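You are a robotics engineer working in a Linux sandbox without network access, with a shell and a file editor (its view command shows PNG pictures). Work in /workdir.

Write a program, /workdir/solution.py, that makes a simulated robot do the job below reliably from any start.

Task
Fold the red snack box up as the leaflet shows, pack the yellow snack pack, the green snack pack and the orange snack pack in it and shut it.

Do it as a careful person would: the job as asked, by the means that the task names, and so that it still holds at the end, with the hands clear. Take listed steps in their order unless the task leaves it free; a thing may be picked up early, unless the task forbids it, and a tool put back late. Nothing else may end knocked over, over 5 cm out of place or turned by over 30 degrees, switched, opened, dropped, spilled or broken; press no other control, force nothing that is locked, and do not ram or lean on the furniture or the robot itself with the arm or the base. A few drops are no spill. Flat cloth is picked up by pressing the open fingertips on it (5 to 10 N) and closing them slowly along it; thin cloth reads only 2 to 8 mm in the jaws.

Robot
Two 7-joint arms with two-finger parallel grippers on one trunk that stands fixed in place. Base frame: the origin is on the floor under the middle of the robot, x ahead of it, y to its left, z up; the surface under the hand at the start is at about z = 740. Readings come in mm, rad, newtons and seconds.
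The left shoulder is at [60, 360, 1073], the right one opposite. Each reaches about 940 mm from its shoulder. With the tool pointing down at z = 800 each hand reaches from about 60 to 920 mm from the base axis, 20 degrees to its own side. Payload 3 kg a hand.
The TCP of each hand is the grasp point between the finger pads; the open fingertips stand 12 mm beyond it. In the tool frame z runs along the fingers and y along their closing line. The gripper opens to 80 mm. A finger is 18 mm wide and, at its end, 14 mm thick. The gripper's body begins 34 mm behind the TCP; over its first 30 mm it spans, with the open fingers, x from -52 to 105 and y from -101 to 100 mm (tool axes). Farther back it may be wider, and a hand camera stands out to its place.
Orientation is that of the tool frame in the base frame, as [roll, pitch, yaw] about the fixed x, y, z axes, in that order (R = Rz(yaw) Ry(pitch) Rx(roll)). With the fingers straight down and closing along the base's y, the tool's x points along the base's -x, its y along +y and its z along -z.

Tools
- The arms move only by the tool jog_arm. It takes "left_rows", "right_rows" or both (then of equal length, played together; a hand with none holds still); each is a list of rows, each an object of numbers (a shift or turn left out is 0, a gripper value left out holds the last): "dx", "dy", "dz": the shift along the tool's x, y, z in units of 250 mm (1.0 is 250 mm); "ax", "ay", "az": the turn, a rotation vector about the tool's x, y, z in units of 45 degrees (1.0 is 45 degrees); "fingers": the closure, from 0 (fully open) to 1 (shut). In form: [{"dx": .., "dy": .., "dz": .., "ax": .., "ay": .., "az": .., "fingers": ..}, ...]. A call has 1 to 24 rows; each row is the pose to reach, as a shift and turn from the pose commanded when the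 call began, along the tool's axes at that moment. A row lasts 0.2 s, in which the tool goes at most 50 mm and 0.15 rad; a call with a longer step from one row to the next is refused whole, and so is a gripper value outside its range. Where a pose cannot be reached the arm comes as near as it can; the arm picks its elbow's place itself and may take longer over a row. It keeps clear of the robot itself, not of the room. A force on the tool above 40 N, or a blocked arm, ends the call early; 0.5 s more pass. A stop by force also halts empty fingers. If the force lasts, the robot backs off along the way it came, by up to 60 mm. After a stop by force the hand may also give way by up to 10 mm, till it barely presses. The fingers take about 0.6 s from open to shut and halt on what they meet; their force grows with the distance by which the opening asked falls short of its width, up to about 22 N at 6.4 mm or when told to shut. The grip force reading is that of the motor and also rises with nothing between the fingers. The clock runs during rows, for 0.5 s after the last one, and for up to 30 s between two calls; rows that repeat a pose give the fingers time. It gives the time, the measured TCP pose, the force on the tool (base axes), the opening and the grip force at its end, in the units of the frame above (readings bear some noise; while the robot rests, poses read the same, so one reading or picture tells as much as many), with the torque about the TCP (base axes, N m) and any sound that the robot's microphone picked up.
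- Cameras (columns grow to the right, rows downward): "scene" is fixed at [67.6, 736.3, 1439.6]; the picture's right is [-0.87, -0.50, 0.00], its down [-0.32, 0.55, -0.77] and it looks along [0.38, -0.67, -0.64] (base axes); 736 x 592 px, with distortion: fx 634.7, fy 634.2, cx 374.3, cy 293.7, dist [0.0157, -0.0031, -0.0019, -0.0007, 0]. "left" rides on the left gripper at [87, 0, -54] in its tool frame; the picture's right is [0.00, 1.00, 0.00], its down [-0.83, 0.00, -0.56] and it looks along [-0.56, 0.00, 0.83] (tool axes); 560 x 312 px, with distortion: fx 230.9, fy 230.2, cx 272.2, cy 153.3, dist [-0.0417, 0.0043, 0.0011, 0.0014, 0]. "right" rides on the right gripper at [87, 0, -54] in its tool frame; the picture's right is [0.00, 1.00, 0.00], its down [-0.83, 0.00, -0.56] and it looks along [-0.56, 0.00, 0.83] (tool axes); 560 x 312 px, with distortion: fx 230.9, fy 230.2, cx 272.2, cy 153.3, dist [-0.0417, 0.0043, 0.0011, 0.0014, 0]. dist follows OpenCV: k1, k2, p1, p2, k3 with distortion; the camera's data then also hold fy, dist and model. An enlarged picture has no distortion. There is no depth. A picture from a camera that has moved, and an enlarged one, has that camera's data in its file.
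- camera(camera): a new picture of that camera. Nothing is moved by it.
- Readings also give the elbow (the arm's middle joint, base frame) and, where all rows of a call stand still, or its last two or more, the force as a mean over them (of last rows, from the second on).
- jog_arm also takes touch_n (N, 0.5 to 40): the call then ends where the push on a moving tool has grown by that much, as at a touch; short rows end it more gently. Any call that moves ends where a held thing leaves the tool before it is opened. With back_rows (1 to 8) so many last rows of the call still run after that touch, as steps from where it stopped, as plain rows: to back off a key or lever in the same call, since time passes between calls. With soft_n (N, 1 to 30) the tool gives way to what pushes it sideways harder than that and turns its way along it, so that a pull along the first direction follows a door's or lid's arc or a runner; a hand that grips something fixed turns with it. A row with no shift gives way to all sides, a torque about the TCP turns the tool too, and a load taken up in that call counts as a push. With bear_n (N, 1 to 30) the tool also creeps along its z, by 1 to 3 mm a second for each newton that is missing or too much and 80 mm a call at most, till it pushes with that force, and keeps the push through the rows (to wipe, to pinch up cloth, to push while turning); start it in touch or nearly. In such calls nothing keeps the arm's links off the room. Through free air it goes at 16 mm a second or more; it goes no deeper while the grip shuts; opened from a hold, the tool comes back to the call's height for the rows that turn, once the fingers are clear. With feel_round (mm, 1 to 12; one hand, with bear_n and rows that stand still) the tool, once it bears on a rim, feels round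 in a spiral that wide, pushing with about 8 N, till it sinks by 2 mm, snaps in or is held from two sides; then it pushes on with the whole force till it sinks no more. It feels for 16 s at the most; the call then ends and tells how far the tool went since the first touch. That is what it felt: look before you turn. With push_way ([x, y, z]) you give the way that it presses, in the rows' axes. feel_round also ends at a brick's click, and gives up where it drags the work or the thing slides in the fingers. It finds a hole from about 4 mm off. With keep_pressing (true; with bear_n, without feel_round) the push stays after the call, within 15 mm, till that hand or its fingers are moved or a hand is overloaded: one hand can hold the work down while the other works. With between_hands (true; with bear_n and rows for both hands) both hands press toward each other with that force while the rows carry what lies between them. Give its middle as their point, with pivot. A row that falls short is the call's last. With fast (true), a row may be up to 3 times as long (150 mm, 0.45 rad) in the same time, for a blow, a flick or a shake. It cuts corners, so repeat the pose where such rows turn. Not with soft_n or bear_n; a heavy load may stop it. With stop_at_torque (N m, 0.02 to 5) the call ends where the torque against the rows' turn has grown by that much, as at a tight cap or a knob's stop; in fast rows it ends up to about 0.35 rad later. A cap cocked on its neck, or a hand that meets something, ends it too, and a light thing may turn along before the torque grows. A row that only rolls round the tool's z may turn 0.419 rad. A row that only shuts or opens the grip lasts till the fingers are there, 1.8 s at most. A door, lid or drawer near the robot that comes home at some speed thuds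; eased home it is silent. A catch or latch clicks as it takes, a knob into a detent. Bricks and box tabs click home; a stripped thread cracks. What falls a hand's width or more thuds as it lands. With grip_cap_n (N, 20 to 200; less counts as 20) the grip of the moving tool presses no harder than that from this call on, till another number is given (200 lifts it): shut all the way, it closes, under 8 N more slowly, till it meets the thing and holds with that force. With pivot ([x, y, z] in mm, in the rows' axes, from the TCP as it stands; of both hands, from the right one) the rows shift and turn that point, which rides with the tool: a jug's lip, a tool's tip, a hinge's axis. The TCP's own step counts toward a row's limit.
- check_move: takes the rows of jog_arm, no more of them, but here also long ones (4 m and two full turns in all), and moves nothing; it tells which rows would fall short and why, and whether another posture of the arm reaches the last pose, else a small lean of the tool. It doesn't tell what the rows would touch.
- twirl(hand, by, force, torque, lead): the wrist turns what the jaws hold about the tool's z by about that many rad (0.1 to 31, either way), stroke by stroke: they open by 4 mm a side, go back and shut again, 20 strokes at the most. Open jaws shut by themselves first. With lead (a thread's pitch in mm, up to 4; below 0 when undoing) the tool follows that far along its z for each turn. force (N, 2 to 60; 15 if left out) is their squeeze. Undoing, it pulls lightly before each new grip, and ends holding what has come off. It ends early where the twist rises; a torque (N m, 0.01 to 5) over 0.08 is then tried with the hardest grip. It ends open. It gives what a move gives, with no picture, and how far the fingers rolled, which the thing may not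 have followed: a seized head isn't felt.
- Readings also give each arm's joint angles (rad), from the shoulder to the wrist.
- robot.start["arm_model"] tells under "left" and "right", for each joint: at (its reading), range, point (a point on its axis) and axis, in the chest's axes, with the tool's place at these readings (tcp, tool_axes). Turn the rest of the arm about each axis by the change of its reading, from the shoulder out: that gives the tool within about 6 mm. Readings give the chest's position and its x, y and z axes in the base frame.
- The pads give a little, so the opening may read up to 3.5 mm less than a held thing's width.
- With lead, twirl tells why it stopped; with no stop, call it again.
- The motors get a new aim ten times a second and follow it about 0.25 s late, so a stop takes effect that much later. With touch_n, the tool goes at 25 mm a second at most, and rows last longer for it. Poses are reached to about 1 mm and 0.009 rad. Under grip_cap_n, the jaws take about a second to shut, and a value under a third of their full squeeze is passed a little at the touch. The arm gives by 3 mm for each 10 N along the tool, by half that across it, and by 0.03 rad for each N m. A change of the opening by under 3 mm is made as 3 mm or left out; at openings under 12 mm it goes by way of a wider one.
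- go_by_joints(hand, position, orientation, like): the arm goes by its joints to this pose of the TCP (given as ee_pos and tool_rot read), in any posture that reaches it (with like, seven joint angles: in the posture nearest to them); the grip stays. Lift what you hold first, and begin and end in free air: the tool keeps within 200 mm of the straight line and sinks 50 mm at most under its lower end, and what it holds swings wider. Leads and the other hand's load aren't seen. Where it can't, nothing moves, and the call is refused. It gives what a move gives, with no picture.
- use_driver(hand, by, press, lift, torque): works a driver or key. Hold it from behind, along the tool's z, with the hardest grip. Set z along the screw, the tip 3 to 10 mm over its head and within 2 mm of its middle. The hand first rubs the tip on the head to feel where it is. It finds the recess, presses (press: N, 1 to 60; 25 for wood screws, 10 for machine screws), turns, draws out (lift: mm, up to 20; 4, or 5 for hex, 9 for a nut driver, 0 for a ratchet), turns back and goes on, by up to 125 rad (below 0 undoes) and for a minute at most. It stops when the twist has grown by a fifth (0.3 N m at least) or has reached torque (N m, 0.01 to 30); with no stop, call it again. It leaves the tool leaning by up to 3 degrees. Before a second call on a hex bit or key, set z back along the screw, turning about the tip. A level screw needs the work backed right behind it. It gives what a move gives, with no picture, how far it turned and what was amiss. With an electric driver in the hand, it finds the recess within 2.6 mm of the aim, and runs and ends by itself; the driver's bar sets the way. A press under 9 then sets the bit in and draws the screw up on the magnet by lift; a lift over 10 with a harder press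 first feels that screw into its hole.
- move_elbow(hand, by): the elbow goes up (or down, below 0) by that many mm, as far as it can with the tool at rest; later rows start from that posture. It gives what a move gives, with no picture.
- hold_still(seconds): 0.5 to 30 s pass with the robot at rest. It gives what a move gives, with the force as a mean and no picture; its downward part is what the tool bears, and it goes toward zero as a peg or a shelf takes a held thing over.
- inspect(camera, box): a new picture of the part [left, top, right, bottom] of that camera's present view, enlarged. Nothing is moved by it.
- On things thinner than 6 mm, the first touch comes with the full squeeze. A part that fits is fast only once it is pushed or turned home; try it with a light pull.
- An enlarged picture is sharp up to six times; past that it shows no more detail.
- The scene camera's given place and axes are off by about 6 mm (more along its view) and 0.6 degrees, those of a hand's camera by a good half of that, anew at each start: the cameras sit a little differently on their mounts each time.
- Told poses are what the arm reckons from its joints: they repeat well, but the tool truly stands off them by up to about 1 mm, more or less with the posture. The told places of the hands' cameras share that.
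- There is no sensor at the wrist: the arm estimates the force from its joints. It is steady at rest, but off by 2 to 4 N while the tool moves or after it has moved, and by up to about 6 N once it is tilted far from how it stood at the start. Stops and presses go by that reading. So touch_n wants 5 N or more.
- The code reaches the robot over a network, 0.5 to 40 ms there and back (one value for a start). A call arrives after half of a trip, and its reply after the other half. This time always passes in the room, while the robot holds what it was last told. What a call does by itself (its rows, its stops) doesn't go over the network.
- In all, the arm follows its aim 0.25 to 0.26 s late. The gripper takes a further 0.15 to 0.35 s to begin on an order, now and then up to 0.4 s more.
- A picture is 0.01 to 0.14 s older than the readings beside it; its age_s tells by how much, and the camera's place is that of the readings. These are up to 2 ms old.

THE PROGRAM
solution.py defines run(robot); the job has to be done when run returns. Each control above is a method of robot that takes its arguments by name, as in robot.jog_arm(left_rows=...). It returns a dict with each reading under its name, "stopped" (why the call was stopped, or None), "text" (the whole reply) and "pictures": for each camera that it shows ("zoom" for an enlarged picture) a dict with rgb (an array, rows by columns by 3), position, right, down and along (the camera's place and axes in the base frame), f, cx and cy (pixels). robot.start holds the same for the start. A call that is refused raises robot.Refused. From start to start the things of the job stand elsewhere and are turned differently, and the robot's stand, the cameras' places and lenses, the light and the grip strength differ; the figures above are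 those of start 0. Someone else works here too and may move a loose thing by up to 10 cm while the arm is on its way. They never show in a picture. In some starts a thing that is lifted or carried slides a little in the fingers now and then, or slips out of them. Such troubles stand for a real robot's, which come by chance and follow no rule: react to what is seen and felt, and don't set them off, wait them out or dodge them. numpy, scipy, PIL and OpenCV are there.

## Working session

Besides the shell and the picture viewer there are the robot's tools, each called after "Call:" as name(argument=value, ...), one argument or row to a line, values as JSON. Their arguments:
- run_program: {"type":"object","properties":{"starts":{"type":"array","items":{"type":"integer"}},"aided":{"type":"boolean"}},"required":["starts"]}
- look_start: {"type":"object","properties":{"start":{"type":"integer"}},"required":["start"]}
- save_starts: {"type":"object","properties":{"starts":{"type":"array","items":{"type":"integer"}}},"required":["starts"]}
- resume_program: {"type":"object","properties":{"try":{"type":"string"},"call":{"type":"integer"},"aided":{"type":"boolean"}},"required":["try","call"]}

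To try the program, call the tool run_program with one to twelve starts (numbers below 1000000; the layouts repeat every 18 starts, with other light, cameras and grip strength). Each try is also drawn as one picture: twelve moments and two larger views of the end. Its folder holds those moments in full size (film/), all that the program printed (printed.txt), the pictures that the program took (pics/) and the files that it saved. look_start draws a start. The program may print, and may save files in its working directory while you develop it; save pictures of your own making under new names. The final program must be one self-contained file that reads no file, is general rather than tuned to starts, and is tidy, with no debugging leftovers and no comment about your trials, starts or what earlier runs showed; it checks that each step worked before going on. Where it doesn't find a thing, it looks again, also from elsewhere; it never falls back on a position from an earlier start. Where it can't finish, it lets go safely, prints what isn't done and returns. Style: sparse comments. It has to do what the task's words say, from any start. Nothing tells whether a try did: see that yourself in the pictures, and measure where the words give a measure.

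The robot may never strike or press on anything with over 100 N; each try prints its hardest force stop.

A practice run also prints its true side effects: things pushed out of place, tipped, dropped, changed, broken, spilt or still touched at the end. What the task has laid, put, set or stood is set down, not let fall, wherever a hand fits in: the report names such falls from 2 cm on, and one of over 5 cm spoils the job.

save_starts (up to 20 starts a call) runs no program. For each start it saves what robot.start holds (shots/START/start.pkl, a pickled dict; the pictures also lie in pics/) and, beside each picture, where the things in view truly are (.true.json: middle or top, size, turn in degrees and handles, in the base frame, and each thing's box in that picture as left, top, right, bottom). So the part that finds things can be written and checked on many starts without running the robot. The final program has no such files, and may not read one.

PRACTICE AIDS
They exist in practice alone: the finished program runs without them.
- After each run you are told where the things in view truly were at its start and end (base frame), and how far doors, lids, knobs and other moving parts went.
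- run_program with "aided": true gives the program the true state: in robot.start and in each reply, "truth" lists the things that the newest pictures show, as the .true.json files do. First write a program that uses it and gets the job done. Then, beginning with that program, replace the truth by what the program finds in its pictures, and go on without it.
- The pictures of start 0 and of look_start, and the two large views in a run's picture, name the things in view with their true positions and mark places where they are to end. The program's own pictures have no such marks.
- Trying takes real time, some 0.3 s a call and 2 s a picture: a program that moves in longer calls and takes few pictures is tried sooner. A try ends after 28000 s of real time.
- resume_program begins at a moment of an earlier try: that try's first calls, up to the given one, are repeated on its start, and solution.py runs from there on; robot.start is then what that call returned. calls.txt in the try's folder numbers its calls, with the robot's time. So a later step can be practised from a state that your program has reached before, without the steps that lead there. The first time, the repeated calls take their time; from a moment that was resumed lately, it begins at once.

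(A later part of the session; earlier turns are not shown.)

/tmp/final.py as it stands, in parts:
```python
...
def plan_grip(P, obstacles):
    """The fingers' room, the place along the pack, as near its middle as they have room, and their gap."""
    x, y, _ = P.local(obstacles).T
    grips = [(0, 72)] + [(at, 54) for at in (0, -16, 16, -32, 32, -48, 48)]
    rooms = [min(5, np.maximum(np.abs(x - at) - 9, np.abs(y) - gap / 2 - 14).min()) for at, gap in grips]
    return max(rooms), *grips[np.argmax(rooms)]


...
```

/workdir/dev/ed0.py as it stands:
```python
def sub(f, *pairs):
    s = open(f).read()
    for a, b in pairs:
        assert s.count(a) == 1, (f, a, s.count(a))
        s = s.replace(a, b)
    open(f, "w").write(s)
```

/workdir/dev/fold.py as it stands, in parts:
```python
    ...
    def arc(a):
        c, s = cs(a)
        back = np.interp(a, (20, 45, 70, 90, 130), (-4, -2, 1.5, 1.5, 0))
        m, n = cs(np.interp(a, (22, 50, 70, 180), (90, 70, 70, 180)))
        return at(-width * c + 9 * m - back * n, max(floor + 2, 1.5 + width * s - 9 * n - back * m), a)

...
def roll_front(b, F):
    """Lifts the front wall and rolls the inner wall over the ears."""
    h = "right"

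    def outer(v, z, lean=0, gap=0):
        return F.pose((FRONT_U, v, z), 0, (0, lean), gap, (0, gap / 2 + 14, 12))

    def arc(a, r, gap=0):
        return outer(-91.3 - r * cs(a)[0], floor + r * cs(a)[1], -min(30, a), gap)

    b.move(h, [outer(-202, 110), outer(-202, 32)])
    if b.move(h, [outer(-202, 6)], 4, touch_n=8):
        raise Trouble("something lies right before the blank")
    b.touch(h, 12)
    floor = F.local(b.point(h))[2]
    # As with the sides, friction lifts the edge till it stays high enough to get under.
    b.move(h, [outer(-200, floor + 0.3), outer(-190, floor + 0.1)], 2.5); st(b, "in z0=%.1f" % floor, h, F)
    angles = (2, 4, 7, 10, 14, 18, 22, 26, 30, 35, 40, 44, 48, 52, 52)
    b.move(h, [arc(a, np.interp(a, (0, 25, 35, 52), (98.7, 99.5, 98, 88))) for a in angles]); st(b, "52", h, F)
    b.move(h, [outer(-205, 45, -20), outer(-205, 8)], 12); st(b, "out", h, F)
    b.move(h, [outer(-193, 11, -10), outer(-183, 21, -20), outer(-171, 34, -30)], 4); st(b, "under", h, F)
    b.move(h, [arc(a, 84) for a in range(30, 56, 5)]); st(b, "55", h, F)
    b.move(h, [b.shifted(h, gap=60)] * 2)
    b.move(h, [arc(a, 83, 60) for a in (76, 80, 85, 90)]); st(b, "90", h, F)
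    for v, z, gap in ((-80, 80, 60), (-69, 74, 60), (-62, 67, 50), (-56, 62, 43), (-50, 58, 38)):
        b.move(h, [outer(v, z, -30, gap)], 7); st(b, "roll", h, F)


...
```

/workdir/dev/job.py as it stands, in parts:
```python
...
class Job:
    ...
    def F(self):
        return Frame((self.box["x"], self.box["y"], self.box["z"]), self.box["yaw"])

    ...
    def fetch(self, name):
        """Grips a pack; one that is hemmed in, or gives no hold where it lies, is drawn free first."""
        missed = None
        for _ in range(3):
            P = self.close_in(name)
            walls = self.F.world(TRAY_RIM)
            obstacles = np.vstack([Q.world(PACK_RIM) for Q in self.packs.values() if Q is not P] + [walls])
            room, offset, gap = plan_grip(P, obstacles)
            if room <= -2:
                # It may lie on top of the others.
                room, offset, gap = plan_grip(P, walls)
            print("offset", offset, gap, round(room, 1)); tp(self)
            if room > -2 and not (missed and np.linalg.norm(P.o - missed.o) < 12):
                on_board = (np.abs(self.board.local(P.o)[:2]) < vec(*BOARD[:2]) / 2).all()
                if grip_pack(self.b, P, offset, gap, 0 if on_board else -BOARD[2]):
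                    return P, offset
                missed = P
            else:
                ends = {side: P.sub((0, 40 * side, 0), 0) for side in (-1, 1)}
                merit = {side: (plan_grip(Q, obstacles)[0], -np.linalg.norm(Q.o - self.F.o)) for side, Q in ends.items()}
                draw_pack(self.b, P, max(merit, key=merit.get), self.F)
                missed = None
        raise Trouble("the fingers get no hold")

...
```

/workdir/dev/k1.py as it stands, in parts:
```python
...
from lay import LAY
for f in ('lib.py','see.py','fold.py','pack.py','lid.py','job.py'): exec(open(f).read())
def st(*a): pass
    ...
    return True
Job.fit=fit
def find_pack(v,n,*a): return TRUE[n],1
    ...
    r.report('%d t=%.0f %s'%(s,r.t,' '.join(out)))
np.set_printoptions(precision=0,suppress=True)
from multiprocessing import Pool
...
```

```bash
cd /workdir/runs; grep -vE "^(roll|down|in z0|52|out|under|55|90|pinch|eased|palm|seat)" 069_start16/log.txt | cut -c1-210 | head -70
```

```text
=== pre call 0 t=320
PACKS#0 g [  51. -314.] err [2. 1.] 2 | o [ -42. -286.] err [2. 0.] 0 | y [ 181. -315.] err [4. 1.] 1
offset 0 72 5
   true y [ 178. -316.    9.] y-148 t0 | g [  49. -315.    9.] y-92 t0 | o [ -44. -286.    9.] y-53 t0
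grip 41.4 10N t=336 [-0.6 -0.   1.8] F[-0.1  0.2 -0.7] gap 41.4/10N box 399,136,754 y-1 t0 fS=90 bw~-0
over 41.4 t=339 [  -0.7 -224.3   30.6] F[-0.1 -1.   0.4] gap 41.4/10N box 399,136,754 y-1 t0 nS=92 bw~-0
set t=344 [  -0.6 -224.3   12.2] F[ 0.  -0.6  0.8] gap 41.4/10N box 399,136,754 y-1 t0  bw~-0
SEE#1 l share 0.97 at 400.3 135.6 -0.7 err 1.3 -0.4 0.3 
=== lock the front wall call 17 t=356
lock the front wall: something lies right before the blank
FAIL call 23 t=370 box 399,136,753 y-1 t0 nBE=90 fBE=88
SEE#2 l share 0.97 at 400.5 135.7 -0.7 err 0.5 -0.3 0.3 FW=1(0) WT=0(-0) IW=2(0)
PACKS#3 y [ -17. -215.] err [-14.   7.] -5 | g [  51. -313.] err [2. 2.] 0 | o [ -45. -285.] err [0. 1.] 0
PACKS#4 y [  -5. -218.] err [-2.  4.] 1 | g [  50. -313.] err [2. 2.] 2 | o [ -44. -285.] err [2. 1.] 0
goal [392.  184.9 752.5] 0.0
SEE#5 l share 0.97 at 400.4 135.4 -0.7 err 0.4 -0.6 0.3 
dragged t=412 [395.5 213.6 755.2] F[ 6.4 -0.8 11.7] gap 79.8/0N box 395,169,753 y-1 t0 
SEE#6 l share 0.95 at 395.2 169.8 -0.7 err 1.2 -0.2 0.3 
dragged t=423 [395.6 212.9 755.3] F[ 4.7 -5.4 15.2] gap 79.2/0N box 394,180,753 y0 t0 
SEE#7 l share 0.97 at 394.4 181.2 -0.3 err 1.4 0.2 -0.3 
   HANDS 5 mm apart, row 0, t=471.1
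   HEARD heard: click, click
released t=489 box 393,180,753 y0 t0 IW=98
SEE#8 l share 0.98 at 394.1 179.8 -0.5 err 1.1 -0.2 -0.5 FW=88(90) WT=88(81) IW=90(98)
SEE#9 l share 0.99 at 394.4 179.6 -0.4 err 1.4 -0.4 -0.4 FW=88(89) WT=92(87) IW=90(92)
=== pack the snacks call 110 t=529
PACKS#10 y [   0. -246.] err [1. 2.] -0 | g [  55. -358.] err [2. 1.] 0 | o [ -44. -324.] err [-3.  5.] 0
drawn t=546 box 391,150,753 y0 t0 
SEE#11 l share 0.98 at 391.9 149.5 0.3 err 0.9 -0.5 0.3 
PACKS#12 g [  55. -329.] err [4. 0.] -1 | o [ -42. -297.] err [1. 1.] 0 | y [   1. -218.] err [2. 1.] 0
offset 0 72 5
   true y [  -1. -219.   10.] y-178 t0 | g [  51. -330.   10.] y-92 t0 | o [ -43. -298.   10.] y-52 t0
PACKS#13 g [  54. -330.] err [3. 0.] -0 | o [ -42. -298.] err [1. 1.] 1 | y [   1. -219.] err [ 3. -0.] -0
offset 0 72 5
   true y [  -1. -219.   10.] y-178 t0 | g [  51. -330.   10.] y-92 t0 | o [ -43. -298.   10.] y-52 t0
on top t=599 [ 0.1  2.8 20.6] F[-0.2 -0.2  2.3] gap 0.0/22N box 391,150,753 y0 t0 
drawn t=602 [-0.4 42.3 20.6] F[ 1.7 -3.3  4.3] gap 0.0/22N box 391,150,753 y0 t0 
PACKS#14 g [  54. -329.] err [3. 1.] -1 | o [ -41. -297.] err [1. 1.] 0 | y [   1. -193.] err [2. 0.] -0
offset 0 72 5
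   true y [  -1. -194.   10.] y-178 t0 | g [  51. -330.   10.] y-92 t0 | o [ -43. -298.   10.] y-52 t0
grip 41.2 12N t=624 [-0.7 -0.7  4.4] F[ 0.6 -1.4  1. ] gap 41.2/12N box 391,150,753 y0 t0  bw~-0
over 41.2 t=628 [-0.3 26.1 29.8] F[ 0.1 -0.7  1.7] gap 41.2/11N box 391,150,753 y0 t0 
set t=634 [-0.1 25.7  7.3] F[-0.2 -0.8  1.5] gap 41.2/11N box 391,150,753 y0 t0 
SEE#15 r share 0.99 at 391.4 151.4 0.3 err 0.4 1.4 0.3 
PACKS#15 g [  55. -331.] err [3. 1.] -1 | o [ -41. -299.] err [1. 1.] 0 | y [-0. 26.] err [1. 2.] 0
pushed t=652 [ 0.6 -4.2  9.1] F[ 0.8 -1.4  1.3] gap 0.0/20N box 391,146,753 y0 t0 
SEE#16 r share 0.99 at 391.3 147.3 0.3 err 0.3 1.3 0.3 
PACKS#16 g [  55. -327.] err [3. 1.] -1 | o [ -41. -295.] err [1. 1.] 0 | y [  1. -37.] err [1. 1.] 1
PACKS#17 o [ -41. -295.] err [1. 1.] -0 | y [  1. -37.] err [1. 1.] 1 | g [  53. -325.] err [1. 2.] 0
offset 16 54 5
   true y [ -1. -38.  12.] y-179 t0 | g [  52. -328.    9.] y-92 t0 | o [ -42. -296.    9.] y-52 t0
grip 41.4 11N t=671 [16.6 -0.5  1.4] F[ 0.5 -0.7  0.9] gap 41.4/11N box 391,146,753 y0 t0  bw~-0
over 41.4 t=675 [17.1 26.5 29. ] F[ 0.9 -0.7  0.9] gap 41.4/11N box 391,146,753 y0 t0 
set t=682 [17.2 26.9  4.9] F[ 0.3 -0.9  1.4] gap 41.4/11N box 391,146,753 y0 t0 
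SEE#18 r share 0.99 at 391.2 147.4 0.3 err 0.2 1.4 0.3 
PACKS#18 o [ -41. -295.] err [1. 1.] -0 | y [  0. -37.] err [1. 1.] 1 | g [-1. 28.] err [1. 3.] 0
pushed t=698 [ 0.1 39.7 10.5] F[0.1 0.1 1.4] gap 0.0/22N box 391,145,753 y0 t0 
SEE#19 r share 0.99 at 391.4 146.2 0.3 err 0.4 1.2 0.3 
PACKS#19 o [ -41. -294.] err [1. 1.] -0 | y [ -0. -38.] err [0. 2.] -0 | g [-2.  5.] err [1. 2.] -1
PACKS#20 y [ -0. -38.] err [0. 2.] -0 | g [-2.  5.] err [1. 2.] -1 | o [ -41. -294.] err [0. 1.] 1
offset 0 72 5
   true y [ -1. -39.  12.] y-179 t0 | g [-3.  3. 12.] y-179 t0 | o [ -42. -295.    9.] y-52 t0
grip 41.4 11N t=717 [-0.1 -0.   2. ] F[ 0.  -1.9  0.8] gap 41.4/11N box 391,145,753 y0 t0  bw~-0
over 41.4 t=722 [ 0.7 59.8 29.7] F[ 0.3 -1.1  0.6] gap 41.4/11N box 391,145,753 y0 t0 
set t=728 [ 0.5 60.   5.6] F[0.6 0.6 0.7] gap 41.4/11N box 391,145,753 y0 t0 
SEE#21 r share 0.99 at 391.0 146.1 0.3 err 0.0 1.1 0.3 
PACKS#21 y [  1. -42.] err [0. 2.] 0 | g [-2.  1.] err [1. 3.] 0 | o [ 2. 62.] err [1. 2.] 0
pushed t=745 [-0.  82.8  9.6] F[ 0.4 -0.3  0.1] gap 0.0/23N box 391,145,753 y0 t0 
SEE#22 r share 0.99 at 391.1 145.7 0.3 err 0.1 0.7 0.3 
PACKS#22 y [  0. -42.] err [-0.  1.] -0 | g [-2.  2.] err [1. 3.] -1 | o [ 2. 47.] err [1. 3.] 0
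```

```bash
cd /workdir/dev && cat > ed3.py <<'EOF'
from ed0 import sub
sub("job.py",
('''                ends = {side: P.sub((0, 40 * side, 0), 0) for side in (-1, 1)}
                merit = {side: (plan_grip(Q, obstacles)[0], -np.linalg.norm(Q.o - self.F.o)) for side, Q in ends.items()}
''', '''                ends = {s: P.sub((0, 40 * s, 0), 0) for s in (-1, 1)}
                merit = {s: (plan_grip(Q, obstacles)[0], -np.linalg.norm(Q.o - self.F.o)) for s, Q in ends.items()}
'''))
EOF
python3 ed3.py
sed -e 's/^np.set_printoptions/_note=Fake.note\ndef note(s):\n    L=s.log.setdefault(s.tag,{})\n    for h in s.arm:\n        S,H=s.arm[h].spheres(s.gap[h]); H=H[:len(BODY)]\n        for n,P in TRUE.items():\n            d=min(np.linalg.norm(np.maximum(np.abs(P.local(H)-(0,0,10))-(60,21,10),0),axis=1).min(),(np.linalg.norm(np.maximum(np.abs(P.local(S[:,:3])-(0,0,10))-(60,21,10),0),axis=1)-S[:,3]).min())\n            k=h[0]+" pack"; L[k]=min(L.get(k,99),d)\nFake.note=note\nnp.set_printoptions/' k1.py > k8.py
sed -i "s/^for f in ('lib.py'/STOP=1\nfor f in ('lib.py'/; s/^Job.fit=fit/Job.fit=fit; Job.fold_lid=Job.shut=lambda s:None/" k8.py
echo before; python3 k8.py 16 7 | cut -c1-260
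python3 - <<'EOF'
from ed0 import sub
sub("fold.py", ("outer(-171, 34, -30)]", "outer(-171, 34, -25)]"))
EOF
echo after; python3 k8.py $(seq 0 17) | cut -c1-260
```

```text
before
7 t=533 goal [392. 153. 752.] 0.0 ok
16 t=531 goal [392. 137. 752.] 0.0 [fold-ears/fold_earsl: r pack 11] [lock-wall/fold_frontFalse: r pack 0]
after
0 t=531 goal [392. 100. 752.] 0.0 offset 48 54 4.7 [fold-ears/fold_earsl: r pack 11] [lock-wall/fold_frontFalse: r pack 4]
3 t=556 goal [384. 215. 752.] 0.0 [fold-ears/fold_earsl: r pack 12] [lock-wall/fold_frontFalse: r pack 11]
1 t=532 goal [388. 147. 752.] 0.0 [fold-ears/fold_earsl: r pack 12] [lock-wall/fold_frontFalse: r pack 5]
4 t=530 goal [425.  63. 752.] 0.0 ok
2 t=557 goal [392. 230. 752.] 0.0 [fold-ears/fold_earsl: r pack 11] [lock-wall/fold_frontFalse: r pack 4]
5 t=554 goal [566. 162. 752.] 0.0 ok
6 t=530 goal [468.  97. 752.] 0.0 [fold-ears/fold_earsl: r pack 11] [lock-wall/fold_frontFalse: r pack 5]
9 t=531 goal [392. 150. 752.] 0.0 ok
7 t=533 goal [392. 153. 752.] 0.0 ok
10 t=554 goal [388. 176. 752.] 0.0 [fold-ears/fold_earsl: r pack 11] [lock-wall/fold_frontFalse: r pack 4]
8 t=557 goal [416. 203. 752.] 0.0 [fold-ears/fold_earsl: r pack 12] [lock-wall/fold_frontFalse: r pack 4]
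11 t=555 goal [392. 177. 752.] 0.0 [fold-ears/fold_earsl: r pack 15] [lock-wall/fold_frontFalse: r pack 6]
12 t=530 goal [392. 113. 752.] 0.0 [fold-ears/fold_earsl: r pack 13] [lock-wall/fold_frontFalse: r pack 4]
15 t=556 goal [392. 213. 752.] 0.0 [fold-ears/fold_earsl: r pack 11] [lock-wall/fold_frontFalse: r pack 4]
13 t=556 goal [424. 207. 752.] 0.0 [fold-ears/fold_earsl: r pack 11] [lock-wall/fold_frontFalse: r pack 4]
16 t=531 goal [392. 137. 752.] 0.0 [fold-ears/fold_earsl: r pack 11] [lock-wall/fold_frontFalse: r pack 4]
14 t=556 goal [392. 203. 752.] 0.0 [lock-wall/fold_frontFalse: r pack 16]
17 t=557 goal [469. 270. 752.] 0.0 [fold-ears/fold_earsl: r pack 11] [lock-wall/fold_frontFalse: r pack 4]
```

```bash
cd /workdir/dev && python3 - <<'EOF'
from ed0 import sub
sub("fold.py", ("outer(-171, 34, -25)], 4)", "outer(-171, 34, -25), outer(-164, 43, -27)], 4)"),
 ("[arc(a, 84) for a in range(30, 56, 5)]", "[arc(a, 84) for a in range(35, 56, 5)]"))
EOF
python3 k8.py 16 0 | cut -c1-200; python3 fin.py; grep -nE "truth|open\(|print\(" ../solution.py
```

```text
16 t=531 goal [392. 137. 752.] 0.0 [fold-ears/fold_earsl: r pack 11] [lock-wall/fold_frontFalse: r pack 5]
0 t=531 goal [392. 100. 752.] 0.0 offset 48 54 4.7 [fold-ears/fold_earsl: r pack 11] [lock-wall/fold_frontFalse: r pack 5]
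unused: []
undefined: []
1276 lines; 0 over 120; 0 over 130; semicolons: []
1019:                print(f"{what}: {why}")
1269:        print(f"Stopped: {why}. Not done: {', '.join(name for name, _ in steps)}.")
1275:        print(f"The hands are not parked: {why}")
```

Call:
run_program(
  starts=[108,109,110,111,112,113],
  aided=false,
)

```text
start 108: the program ran to its end; ended at 907 s after 441 calls; force stops 1, the hardest at 40 N; side effects: none; picture: runs/070_start108/film.png
truly, at the start (base frame, mm): red snack box middle [435.0, 100.0, 753.0], turned -6.0 degrees; yellow snack pack middle [572.0, -180.0, 762.0], turned -95.0 degrees; red snack box inside top [435.0, 102.0, 755.0], turned -6.0 degrees; green snack pack middle [419.0, -254.0, 762.0], turned -88.0 degrees; orange snack pack middle [360.0, -230.0, 762.0], turned -89.0 degrees; order box leaflet middle [758.0, 45.0, 873.0], turned -79.0 degrees; red snack box right back ear middle [556.0, 205.0, 753.0], turned to 0.0 degrees (shut 90.0, open 0.0); red snack box right lid wing middle [558.0, 320.0, 753.0], turned to 0.0 degrees (shut 90.0, open 0.0); red snack box right side middle [545.0, 90.0, 753.0], turned to 0.0 degrees (shut 90.0, open 0.0); red snack box back wall middle [446.0, 216.0, 753.0], turned to -0.0 degrees (shut 90.0, open 0.0); red snack box lid middle [457.0, 327.0, 753.0], turned to 0.0 degrees (shut 90.0, open 0.0); red snack box inner wall middle [418.0, -71.0, 753.0], turned to 0.0 degrees (shut 90.0, open 0.0); order box board middle [445.0, 70.0, 746.0], turned -90.0 degrees; red snack box wall top middle [421.0, -43.0, 753.0], turned to -0.0 degrees (shut 90.0, open 0.0); red snack box lid flap middle [467.0, 432.0, 753.0], turned to 0.0 degrees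 (shut 90.0, open 0.0); red snack box right front ear middle [534.0, -27.0, 753.0], turned to -0.0 degrees (shut 90.0, open 0.0)
truly, at the end (base frame, mm): red snack box inside top [454.0, -76.0, 755.0], turned -1.0 degrees; red snack box wall top middle [453.0, -166.0, 803.0], turned to 86.1 degrees (shut 90.0, open 0.0); red snack box front wall middle [453.0, -169.0, 778.0], turned to 89.4 degrees (shut 90.0, open 0.0); red snack box inner wall middle [453.0, -162.0, 779.0], turned to 93.0 degrees (shut 90.0, open 0.0); red snack box lid flap middle [453.0, -158.0, 781.0], turned to 86.7 degrees (shut 90.0, open 0.0); red snack box lid middle [454.0, -70.0, 802.0], turned to 93.0 degrees (shut 90.0, open 0.0); red snack box left lid wing middle [372.0, -72.0, 783.0], turned to 89.8 degrees (shut 90.0, open 0.0); red snack box left side middle [368.0, -76.0, 778.0], turned to 91.4 degrees (shut 90.0, open 0.0); red snack box right lid wing middle [535.0, -75.0, 783.0], turned to 94.8 degrees (shut 90.0, open 0.0); red snack box right side middle [540.0, -79.0, 778.0], turned to 90.5 degrees (shut 90.0, open 0.0); red snack box back wall middle [456.0, 15.0, 778.0], turned to 87.5 degrees (shut 90.0, open 0.0)
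truly, parts that move: red snack box right back ear turns from 90 (shut) to 0 (open) degrees: 0 at the start, -60 to 151.9 on the way, 89.5 at the end; red snack box right lid wing turns from 90 (shut) to 0 (open) degrees: 0 at the start, 0 to 163.5 on the way, 94.8 at the end; red snack box right side turns from 90 (shut) to 0 (open) degrees: 0 at the start, 0 to 155.1 on the way, 90.5 at the end; red snack box back wall turns from 90 (shut) to 0 (open) degrees: -0 at the start, -1.1 to 90.5 on the way, 87.5 at the end; red snack box lid turns from 90 (shut) to 0 (open) degrees: 0 at the start, 0 to 93 on the way, 93 at the end; red snack box inner wall turns from 90 (shut) to 0 (open) degrees: 0 at the start, -0.6 to 101.3 on the way, 93 at the end; red snack box wall top turns from 90 (shut) to 0 (open) degrees: -0 at the start, -0.1 to 98.9 on the way, 86.1 at the end; red snack box lid flap turns from 90 (shut) to 0 (open) degrees: 0 at the start, 0 to 127 on the way, 86.7 at the end
stand the far side up: stopped in row 6 (right hand): the force on the tool passed its limit at 40 N (the readings are from after the stop); the commanded pose is now the measured one

start 109: the program ran to its end; ended at 916 s after 443 calls; force stops 1, the hardest at 40 N; side effects: none; picture: runs/070_start109/film.png
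truly, at the start (base frame, mm): red snack box middle [436.0, 122.0, 753.0], turned 0.0 degrees; yellow snack pack middle [595.0, -211.0, 762.0], turned 39.0 degrees; red snack box inside top [436.0, 123.0, 755.0], turned 0.0 degrees; green snack pack middle [434.0, -172.0, 762.0], turned -92.0 degrees; orange snack pack middle [322.0, -156.0, 762.0], turned -100.0 degrees; red snack box right side middle [547.0, 121.0, 753.0], turned to 0.0 degrees (shut 90.0, open 0.0); red snack box right back ear middle [548.0, 236.0, 753.0], turned to 0.0 degrees (shut 90.0, open 0.0); order box board middle [436.0, 128.0, 746.0], turned -90.0 degrees; red snack box back wall middle [437.0, 238.0, 753.0], turned to -0.0 degrees (shut 90.0, open 0.0); red snack box right front ear middle [546.0, 3.0, 753.0], turned to -0.0 degrees (shut 90.0, open 0.0); red snack box front wall middle [435.0, 5.0, 753.0], turned to -0.0 degrees (shut 90.0, open 0.0); red snack box wall top middle [435.0, -23.0, 753.0], turned to -0.0 degrees (shut 90.0, open 0.0); red snack box left side middle [325.0, 122.0, 753.0], turned to 0.0 degrees (shut 90.0, open 0.0); red snack box right lid wing middle [539.0, 351.0, 753.0], turned to 0.0 degrees (shut 90.0, open 0.0); red snack box inner wall middle [435.0, -50.0, 753.0], turned to 0.0 degrees (shut 90.0, open 0.0); red snack box lid middle [438.0, 349.0, 753.0], turned to 0.0 degrees (shut 90.0, open 0.0)
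truly, at the end (base frame, mm): red snack box inside top [449.0, -77.0, 755.0], turned -2.0 degrees; red snack box wall top middle [447.0, -168.0, 803.0], turned to 85.4 degrees (shut 90.0, open 0.0); red snack box front wall middle [447.0, -171.0, 778.0], turned to 89.4 degrees (shut 90.0, open 0.0); red snack box inner wall middle [447.0, -164.0, 779.0], turned to 93.8 degrees (shut 90.0, open 0.0); red snack box lid flap middle [447.0, -159.0, 776.0], turned to 85.2 degrees (shut 90.0, open 0.0); red snack box lid middle [450.0, -72.0, 799.0], turned to 94.6 degrees (shut 90.0, open 0.0); red snack box left side middle [364.0, -76.0, 778.0], turned to 91.4 degrees (shut 90.0, open 0.0); red snack box right side middle [536.0, -82.0, 778.0], turned to 90.5 degrees (shut 90.0, open 0.0); red snack box left lid wing middle [367.0, -72.0, 780.0], turned to 89.7 degrees (shut 90.0, open 0.0); red snack box back wall middle [452.0, 14.0, 778.0], turned to 87.6 degrees (shut 90.0, open 0.0)
truly, parts that move: red snack box right side turns from 90 (shut) to 0 (open) degrees: 0 at the start, 0 to 155.1 on the way, 90.5 at the end; red snack box right back ear turns from 90 (shut) to 0 (open) degrees: 0 at the start, -60.1 to 153 on the way, 89.5 at the end; red snack box back wall turns from 90 (shut) to 0 (open) degrees: -0 at the start, -1 to 90.5 on the way, 87.6 at the end; red snack box right front ear turns from 90 (shut) to 0 (open) degrees: -0 at the start, -52.8 to 153.3 on the way, 89.6 at the end; red snack box front wall turns from 90 (shut) to 0 (open) degrees: -0 at the start, -0 to 90.5 on the way, 89.4 at the end; red snack box wall top turns from 90 (shut) to 0 (open) degrees: -0 at the start, -0.1 to 98.6 on the way, 85.4 at the end; red snack box left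 side turns from 90 (shut) to 0 (open) degrees: 0 at the start, 0 to 158.9 on the way, 91.4 at the end; red snack box right lid wing turns from 90 (shut) to 0 (open) degrees: 0 at the start, 0 to 160.8 on the way, 93.3 at the end
stand the far side up: stopped in row 2 (right hand): the force on the tool passed its limit at 40 N (the readings are from after the stop); the commanded pose is now the measured one

start 110: the program ran to its end; ended at 882 s after 414 calls; force stops 0; side effects: none; picture: runs/070_start110/film.png
truly, at the start (base frame, mm): red snack box middle [447.0, 275.0, 753.0], turned -5.0 degrees; yellow snack pack middle [596.0, -65.0, 762.0], turned -53.0 degrees; red snack box inside top [447.0, 277.0, 755.0], turned -5.0 degrees; green snack pack middle [489.0, -92.0, 762.0], turned -92.0 degrees; orange snack pack middle [359.0, -80.0, 762.0], turned -108.0 degrees; red snack box left side middle [336.0, 286.0, 753.0], turned to 0.0 degrees (shut 90.0, open 0.0); red snack box back wall middle [458.0, 391.0, 753.0], turned to -0.0 degrees (shut 90.0, open 0.0); order box board middle [490.0, 208.0, 746.0], turned -90.0 degrees; red snack box right side middle [558.0, 265.0, 753.0], turned to 0.0 degrees (shut 90.0, open 0.0); red snack box front wall middle [436.0, 160.0, 753.0], turned to -0.0 degrees (shut 90.0, open 0.0); red snack box left back ear middle [347.0, 401.0, 753.0], turned to 0.0 degrees (shut 90.0, open 0.0); red snack box wall top middle [433.0, 132.0, 753.0], turned to -0.0 degrees (shut 90.0, open 0.0); red snack box right back ear middle [568.0, 380.0, 753.0], turned to 0.0 degrees (shut 90.0, open 0.0); red snack box left front ear middle [325.0, 169.0, 753.0], turned to -0.0 degrees (shut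 90.0, open 0.0); red snack box right front ear middle [546.0, 148.0, 753.0], turned to -0.0 degrees (shut 90.0, open 0.0); red snack box inner wall middle [431.0, 104.0, 753.0], turned to 0.0 degrees (shut 90.0, open 0.0)
truly, at the end (base frame, mm): red snack box inside top [423.0, -54.0, 755.0], turned -1.0 degrees; red snack box wall top middle [421.0, -144.0, 803.0], turned to 86.1 degrees (shut 90.0, open 0.0); red snack box front wall middle [421.0, -148.0, 778.0], turned to 89.4 degrees (shut 90.0, open 0.0); red snack box inner wall middle [421.0, -141.0, 779.0], turned to 93.1 degrees (shut 90.0, open 0.0); red snack box lid flap middle [421.0, -136.0, 782.0], turned to 86.9 degrees (shut 90.0, open 0.0); red snack box lid middle [423.0, -49.0, 802.0], turned to 92.8 degrees (shut 90.0, open 0.0); red snack box right side middle [509.0, -58.0, 778.0], turned to 90.5 degrees (shut 90.0, open 0.0); red snack box left lid wing middle [341.0, -50.0, 783.0], turned to 89.9 degrees (shut 90.0, open 0.0); red snack box left side middle [337.0, -54.0, 778.0], turned to 91.4 degrees (shut 90.0, open 0.0); order box board middle [490.0, 208.0, 746.0], turned -90.0 degrees
truly, parts that move: red snack box left side turns from 90 (shut) to 0 (open) degrees: 0 at the start, 0 to 158.6 on the way, 91.4 at the end; red snack box back wall turns from 90 (shut) to 0 (open) degrees: -0 at the start, -1.1 to 90.5 on the way, 87.4 at the end; red snack box right side turns from 90 (shut) to 0 (open) degrees: 0 at the start, 0 to 155.1 on the way, 90.5 at the end; red snack box front wall turns from 90 (shut) to 0 (open) degrees: -0 at the start, -2.3 to 90.5 on the way, 89.4 at the end; red snack box left back ear turns from 90 (shut) to 0 (open) degrees: 0 at the start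, -70.9 to 154.1 on the way, 89.5 at the end; red snack box wall top turns from 90 (shut) to 0 (open) degrees: -0 at the start, -0.1 to 98.6 on the way, 86.1 at the end; red snack box right back ear turns from 90 (shut) to 0 (open) degrees: 0 at the start, -59.9 to 153.1 on the way, 89.5 at the end; red snack box left front ear turns from 90 (shut) to 0 (open) degrees: -0 at the start, -71 to 153.6 on the way, 89.6 at the end

start 111: the program ran to its end; ended at 472 s after 230 calls; force stops 1, the hardest at 40 N; side effects: none; picture: runs/070_start111/film.png
truly, at the start (base frame, mm): red snack box middle [432.0, 202.0, 753.0], turned 0.0 degrees; yellow snack pack middle [563.0, -95.0, 762.0], turned -63.0 degrees; red snack box inside top [432.0, 203.0, 755.0], turned 0.0 degrees; green snack pack middle [431.0, -92.0, 762.0], turned -92.0 degrees; orange snack pack middle [294.0, -81.0, 762.0], turned -100.0 degrees; red snack box right back ear middle [543.0, 317.0, 753.0], turned to 0.0 degrees (shut 90.0, open 0.0); red snack box right lid wing middle [533.0, 432.0, 753.0], turned to 0.0 degrees (shut 90.0, open 0.0); red snack box back wall middle [432.0, 318.0, 753.0], turned to -0.0 degrees (shut 90.0, open 0.0); red snack box right side middle [543.0, 201.0, 753.0], turned to 0.0 degrees (shut 90.0, open 0.0); red snack box lid middle [432.0, 429.0, 753.0], turned to 0.0 degrees (shut 90.0, open 0.0); order box board middle [432.0, 208.0, 746.0], turned -90.0 degrees; red snack box inner wall middle [431.0, 30.0, 753.0], turned to 0.0 degrees (shut 90.0, open 0.0); red snack box wall top middle [431.0, 57.0, 753.0], turned to -0.0 degrees (shut 90.0, open 0.0); red snack box right front ear middle [542.0, 84.0, 753.0], turned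 to -0.0 degrees (shut 90.0, open 0.0); red snack box left back ear middle [321.0, 318.0, 753.0], turned to 0.0 degrees (shut 90.0, open 0.0); red snack box front wall middle [431.0, 85.0, 753.0], turned to -0.0 degrees (shut 90.0, open 0.0)
truly, at the end (base frame, mm): red snack box middle [222.0, -602.0, 52.0], turned -141.0 degrees; yellow snack pack middle [563.0, -95.0, 762.0], turned -63.0 degrees; red snack box inside top [221.0, -600.0, 51.0], turned -141.0 degrees; green snack pack middle [431.0, -92.0, 762.0], turned -92.0 degrees; orange snack pack middle [295.0, -82.0, 762.0], turned -99.0 degrees; order box board middle [432.0, 208.0, 746.0], turned -90.0 degrees
truly, parts that move: red snack box right back ear turns from 90 (shut) to 0 (open) degrees: 0 at the start, -59.4 to 153 on the way, 88.7 at the end; red snack box right lid wing turns from 90 (shut) to 0 (open) degrees: 0 at the start, 0 to 0.2 on the way, 0.2 at the end; red snack box back wall turns from 90 (shut) to 0 (open) degrees: -0 at the start, -1 to 1.8 on the way, -0.6 at the end; red snack box right side turns from 90 (shut) to 0 (open) degrees: 0 at the start, 0 to 154.9 on the way, 90.4 at the end; red snack box lid turns from 90 (shut) to 0 (open) degrees: 0 at the start, 0 to 1.9 on the way, -0 at the end; red snack box inner wall turns from 90 (shut) to 0 (open) degrees: 0 at the start, -0.6 to 110.9 on the way, 78.5 at the end; red snack box wall top turns from 90 (shut) to 0 (open) degrees: -0 at the start, -0.1 to 98.7 on the way, 66.3 at the end; red snack box right front ear turns from 90 (shut) to 0 (open) degrees: -0 at the start, -52.1 to 153.3 on the way, 89.4 at the end
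lock the front wall: stopped in row 13 (left hand): the force on the tool passed its limit at 40 N (the readings are from after the stop); the commanded pose is now the measured one
Stopped: the box is not to be made out. Not done: pack the snacks, fold the wings and the flap, shut the lid.

start 112: the program ran to its end; ended at 836 s after 396 calls; force stops 0; side effects: none; picture: runs/070_start112/film.png
truly, at the start (base frame, mm): red snack box middle [495.0, 63.0, 753.0], turned 0.0 degrees; yellow snack pack middle [547.0, -252.0, 762.0], turned 86.0 degrees; red snack box inside top [495.0, 65.0, 755.0], turned 0.0 degrees; green snack pack middle [651.0, -264.0, 762.0], turned 78.0 degrees; orange snack pack middle [365.0, -304.0, 762.0], turned 155.0 degrees; red snack box right side middle [606.0, 64.0, 753.0], turned to 0.0 degrees (shut 90.0, open 0.0); red snack box right back ear middle [606.0, 179.0, 753.0], turned to 0.0 degrees (shut 90.0, open 0.0); red snack box back wall middle [495.0, 180.0, 753.0], turned to -0.0 degrees (shut 90.0, open 0.0); order box board middle [495.0, 70.0, 746.0], turned -90.0 degrees; red snack box inner wall middle [495.0, -108.0, 753.0], turned to 0.0 degrees (shut 90.0, open 0.0); red snack box right front ear middle [606.0, -54.0, 753.0], turned to -0.0 degrees (shut 90.0, open 0.0); red snack box front wall middle [495.0, -53.0, 753.0], turned to -0.0 degrees (shut 90.0, open 0.0); red snack box right lid wing middle [596.0, 294.0, 753.0], turned to 0.0 degrees (shut 90.0, open 0.0); red snack box left side middle [384.0, 63.0, 753.0], turned to 0.0 degrees (shut 90.0, open 0.0); red snack box lid middle [495.0, 291.0, 753.0], turned to 0.0 degrees (shut 90.0, open 0.0); red snack box left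 back ear middle [384.0, 179.0, 753.0], turned to 0.0 degrees (shut 90.0, open 0.0)
truly, at the end (base frame, mm): red snack box inside top [426.0, -79.0, 755.0], turned -1.0 degrees; red snack box wall top middle [426.0, -169.0, 803.0], turned to 86.6 degrees (shut 90.0, open 0.0); red snack box front wall middle [425.0, -173.0, 778.0], turned to 89.4 degrees (shut 90.0, open 0.0); red snack box inner wall middle [426.0, -166.0, 779.0], turned to 92.5 degrees (shut 90.0, open 0.0); red snack box lid flap middle [426.0, -161.0, 777.0], turned to 86.0 degrees (shut 90.0, open 0.0); red snack box lid middle [426.0, -74.0, 800.0], turned to 93.8 degrees (shut 90.0, open 0.0); red snack box right side middle [513.0, -82.0, 778.0], turned to 90.2 degrees (shut 90.0, open 0.0); red snack box right lid wing middle [507.0, -78.0, 781.0], turned to 94.7 degrees (shut 90.0, open 0.0); red snack box left side middle [340.0, -80.0, 778.0], turned to 91.4 degrees (shut 90.0, open 0.0); red snack box left lid wing middle [344.0, -76.0, 781.0], turned to 90.4 degrees (shut 90.0, open 0.0); red snack box back wall middle [427.0, 12.0, 778.0], turned to 88.0 degrees (shut 90.0, open 0.0)
truly, parts that move: red snack box right side turns from 90 (shut) to 0 (open) degrees: 0 at the start, 0 to 154.9 on the way, 90.2 at the end; red snack box right back ear turns from 90 (shut) to 0 (open) degrees: 0 at the start, -59.2 to 153.7 on the way, 89.5 at the end; red snack box back wall turns from 90 (shut) to 0 (open) degrees: -0 at the start, -1 to 90.5 on the way, 88 at the end; red snack box inner wall turns from 90 (shut) to 0 (open) degrees: 0 at the start, -0.7 to 104.9 on the way, 92.5 at the end; red snack box right front ear turns from 90 (shut) to 0 (open) degrees: -0 at the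 start, -52.7 to 153.9 on the way, 89.6 at the end; red snack box front wall turns from 90 (shut) to 0 (open) degrees: -0 at the start, -0 to 90.5 on the way, 89.4 at the end; red snack box right lid wing turns from 90 (shut) to 0 (open) degrees: 0 at the start, 0 to 163.3 on the way, 94.7 at the end; red snack box left side turns from 90 (shut) to 0 (open) degrees: 0 at the start, 0 to 158.8 on the way, 91.4 at the end

start 113: the program ran to its end; ended at 869 s after 416 calls; force stops 0; side effects: none; picture: runs/070_start113/film.png
truly, at the start (base frame, mm): red snack box middle [636.0, 154.0, 753.0], turned 0.0 degrees; yellow snack pack middle [758.0, -195.0, 762.0], turned 14.0 degrees; red snack box inside top [636.0, 155.0, 755.0], turned 0.0 degrees; green snack pack middle [720.0, -81.0, 762.0], turned 11.0 degrees; orange snack pack middle [479.0, -182.0, 762.0], turned -67.0 degrees; red snack box left side middle [525.0, 155.0, 753.0], turned to 0.0 degrees (shut 90.0, open 0.0); red snack box left back ear middle [526.0, 270.0, 753.0], turned to 0.0 degrees (shut 90.0, open 0.0); order box board middle [636.0, 160.0, 746.0], turned -90.0 degrees; red snack box back wall middle [637.0, 270.0, 753.0], turned to -0.0 degrees (shut 90.0, open 0.0); red snack box left front ear middle [524.0, 37.0, 753.0], turned to -0.0 degrees (shut 90.0, open 0.0); red snack box left lid wing middle [537.0, 385.0, 753.0], turned to 0.0 degrees (shut 90.0, open 0.0); red snack box front wall middle [635.0, 37.0, 753.0], turned to -0.0 degrees (shut 90.0, open 0.0); red snack box wall top middle [635.0, 9.0, 753.0], turned to -0.0 degrees (shut 90.0, open 0.0); red snack box lid middle [638.0, 381.0, 753.0], turned to 0.0 degrees (shut 90.0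, open 0.0); red snack box right side middle [747.0, 153.0, 753.0], turned to 0.0 degrees (shut 90.0, open 0.0); red snack box inner wall middle [635.0, -18.0, 753.0], turned to 0.0 degrees (shut 90.0, open 0.0)
truly, at the end (base frame, mm): red snack box wall top middle [574.0, -167.0, 803.0], turned to 86.8 degrees (shut 90.0, open 0.0); red snack box front wall middle [574.0, -170.0, 778.0], turned to 89.4 degrees (shut 90.0, open 0.0); red snack box lid flap middle [574.0, -159.0, 786.0], turned to 88.6 degrees (shut 90.0, open 0.0); red snack box inner wall middle [574.0, -163.0, 779.0], turned to 92.4 degrees (shut 90.0, open 0.0); red snack box left lid wing middle [494.0, -73.0, 785.0], turned to 90.2 degrees (shut 90.0, open 0.0); red snack box left side middle [490.0, -76.0, 778.0], turned to 91.2 degrees (shut 90.0, open 0.0); red snack box lid middle [576.0, -71.0, 804.0], turned to 90.9 degrees (shut 90.0, open 0.0); red snack box right lid wing middle [657.0, -77.0, 785.0], turned to 93.4 degrees (shut 90.0, open 0.0); red snack box right side middle [663.0, -80.0, 778.0], turned to 89.9 degrees (shut 90.0, open 0.0)
truly, parts that move: red snack box left side turns from 90 (shut) to 0 (open) degrees: 0 at the start, 0 to 157.8 on the way, 91.2 at the end; red snack box left back ear turns from 90 (shut) to 0 (open) degrees: 0 at the start, -68.5 to 153.5 on the way, 89.5 at the end; red snack box back wall turns from 90 (shut) to 0 (open) degrees: -0 at the start, -0.6 to 90.5 on the way, 87.8 at the end; red snack box left front ear turns from 90 (shut) to 0 (open) degrees: -0 at the start, -68.6 to 153.5 on the way, 89.6 at the end; red snack box left lid wing turns from 90 (shut) to 0 (open) degrees: 0 at the start, 0 to 159.6 on the way, 90.2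 at the end; red snack box front wall turns from 90 (shut) to 0 (open) degrees: -0 at the start, -0 to 90.5 on the way, 89.4 at the end; red snack box wall top turns from 90 (shut) to 0 (open) degrees: -0 at the start, -0.1 to 98.3 on the way, 86.8 at the end; red snack box lid turns from 90 (shut) to 0 (open) degrees: 0 at the start, 0 to 91.1 on the way, 90.9 at the end
```

View /workdir/runs/070_start111/film.png

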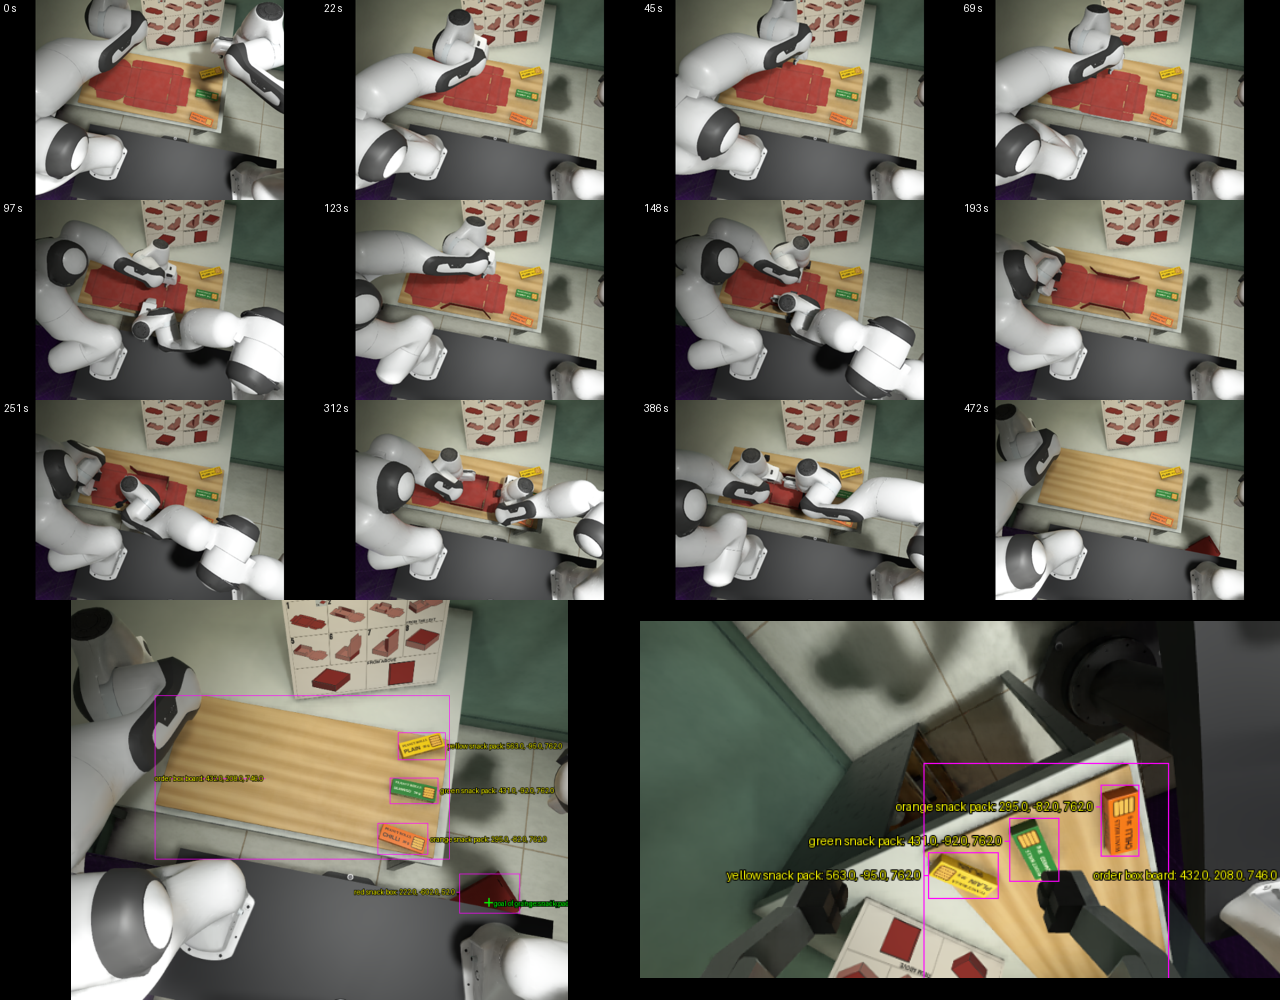

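```bash
cd /workdir/runs; sed -n '150,230p' 070_start111/calls.txt | cut -c1-100 | paste -sd'|' | cut -c1-3500; ls 070_start111 070_start111/pics | head -60
```

```text
150 324.3 s jog_arm|151 327.5 s go_by_joints|152 329.2 s jog_arm|153 329.3 s camera|154 334.4 s go_by_joints|155 336.0 s jog_arm|156 338.4 s jog_arm|157 339.9 s jog_arm|158 343.0 s jog_arm|159 345.0 s jog_arm|160 347.6 s jog_arm|161 349.4 s jog_arm|162 352.9 s jog_arm|163 355.4 s jog_arm|164 358.7 s jog_arm|165 360.3 s jog_arm|166 361.8 s jog_arm|167 363.2 s jog_arm|168 364.1 s jog_arm|169 365.0 s jog_arm|170 366.5 s jog_arm|171 367.9 s jog_arm|172 368.9 s jog_arm|173 369.8 s jog_arm|174 371.4 s jog_arm|175 372.6 s jog_arm|176 373.8 s jog_arm|177 375.0 s jog_arm|178 375.7 s jog_arm|179 378.9 s jog_arm|180 380.4 s jog_arm|181 382.2 s jog_arm|182 383.5 s jog_arm|183 385.1 s jog_arm|184 386.4 s jog_arm|185 388.3 s jog_arm|186 391.5 s go_by_joints|187 393.0 s jog_arm|188 394.4 s jog_arm|189 399.3 s go_by_joints|190 399.4 s camera|191 400.0 s camera|192 403.5 s go_by_joints|193 407.3 s jog_arm|194 410.1 s jog_arm|195 412.3 s jog_arm|196 413.2 s jog_arm|197 414.8 s jog_arm|198 417.5 s jog_arm|199 419.6 s jog_arm|200 420.5 s jog_arm|201 422.3 s jog_arm|202 424.6 s go_by_joints|203 427.3 s jog_arm|204 430.3 s go_by_joints|205 430.4 s camera|206 433.9 s go_by_joints|207 436.2 s go_by_joints|208 436.2 s camera|209 441.1 s jog_arm|210 442.3 s jog_arm|211 443.8 s jog_arm|212 445.4 s jog_arm|213 447.2 s jog_arm|214 447.9 s jog_arm|215 449.7 s jog_arm|216 452.7 s go_by_joints|217 454.4 s jog_arm|218 457.3 s go_by_joints|219 457.3 s camera|220 458.8 s go_by_joints|221 458.9 s camera|222 461.8 s go_by_joints|223 461.9 s camera|224 464.8 s go_by_joints|225 464.9 s camera|226 466.4 s go_by_joints|227 466.5 s camera|228 469.4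 s go_by_joints|229 469.4 s camera|230 471.9 s go_by_joints
070_start111:
calls.txt
film
film.png
pics
printed.txt
solution.py

070_start111/pics:
000_left.json
000_left.png
000_right.json
000_right.png
000_scene.json
000_scene.png
003_left.json
003_left.png
006_left.json
006_left.png
013_left.json
013_left.png
016_left.json
016_left.png
018_left.json
018_left.png
021_left.json
021_left.png
025_right.json
025_right.png
027_right.json
027_right.png
030_right.json
030_right.png
032_right.json
032_right.png
035_right.json
035_right.png
039_left.json
039_left.png
049_left.json
049_left.png
059_left.json
059_left.png
089_left.json
089_left.png
117_left.json
117_left.png
163_left.json
163_left.png
189_left.json
189_left.png
229_left.json
229_left.png
230_left.json
230_left.png
246_left.json
246_left.png
249_right.json
249_right.png
261_left.json
```

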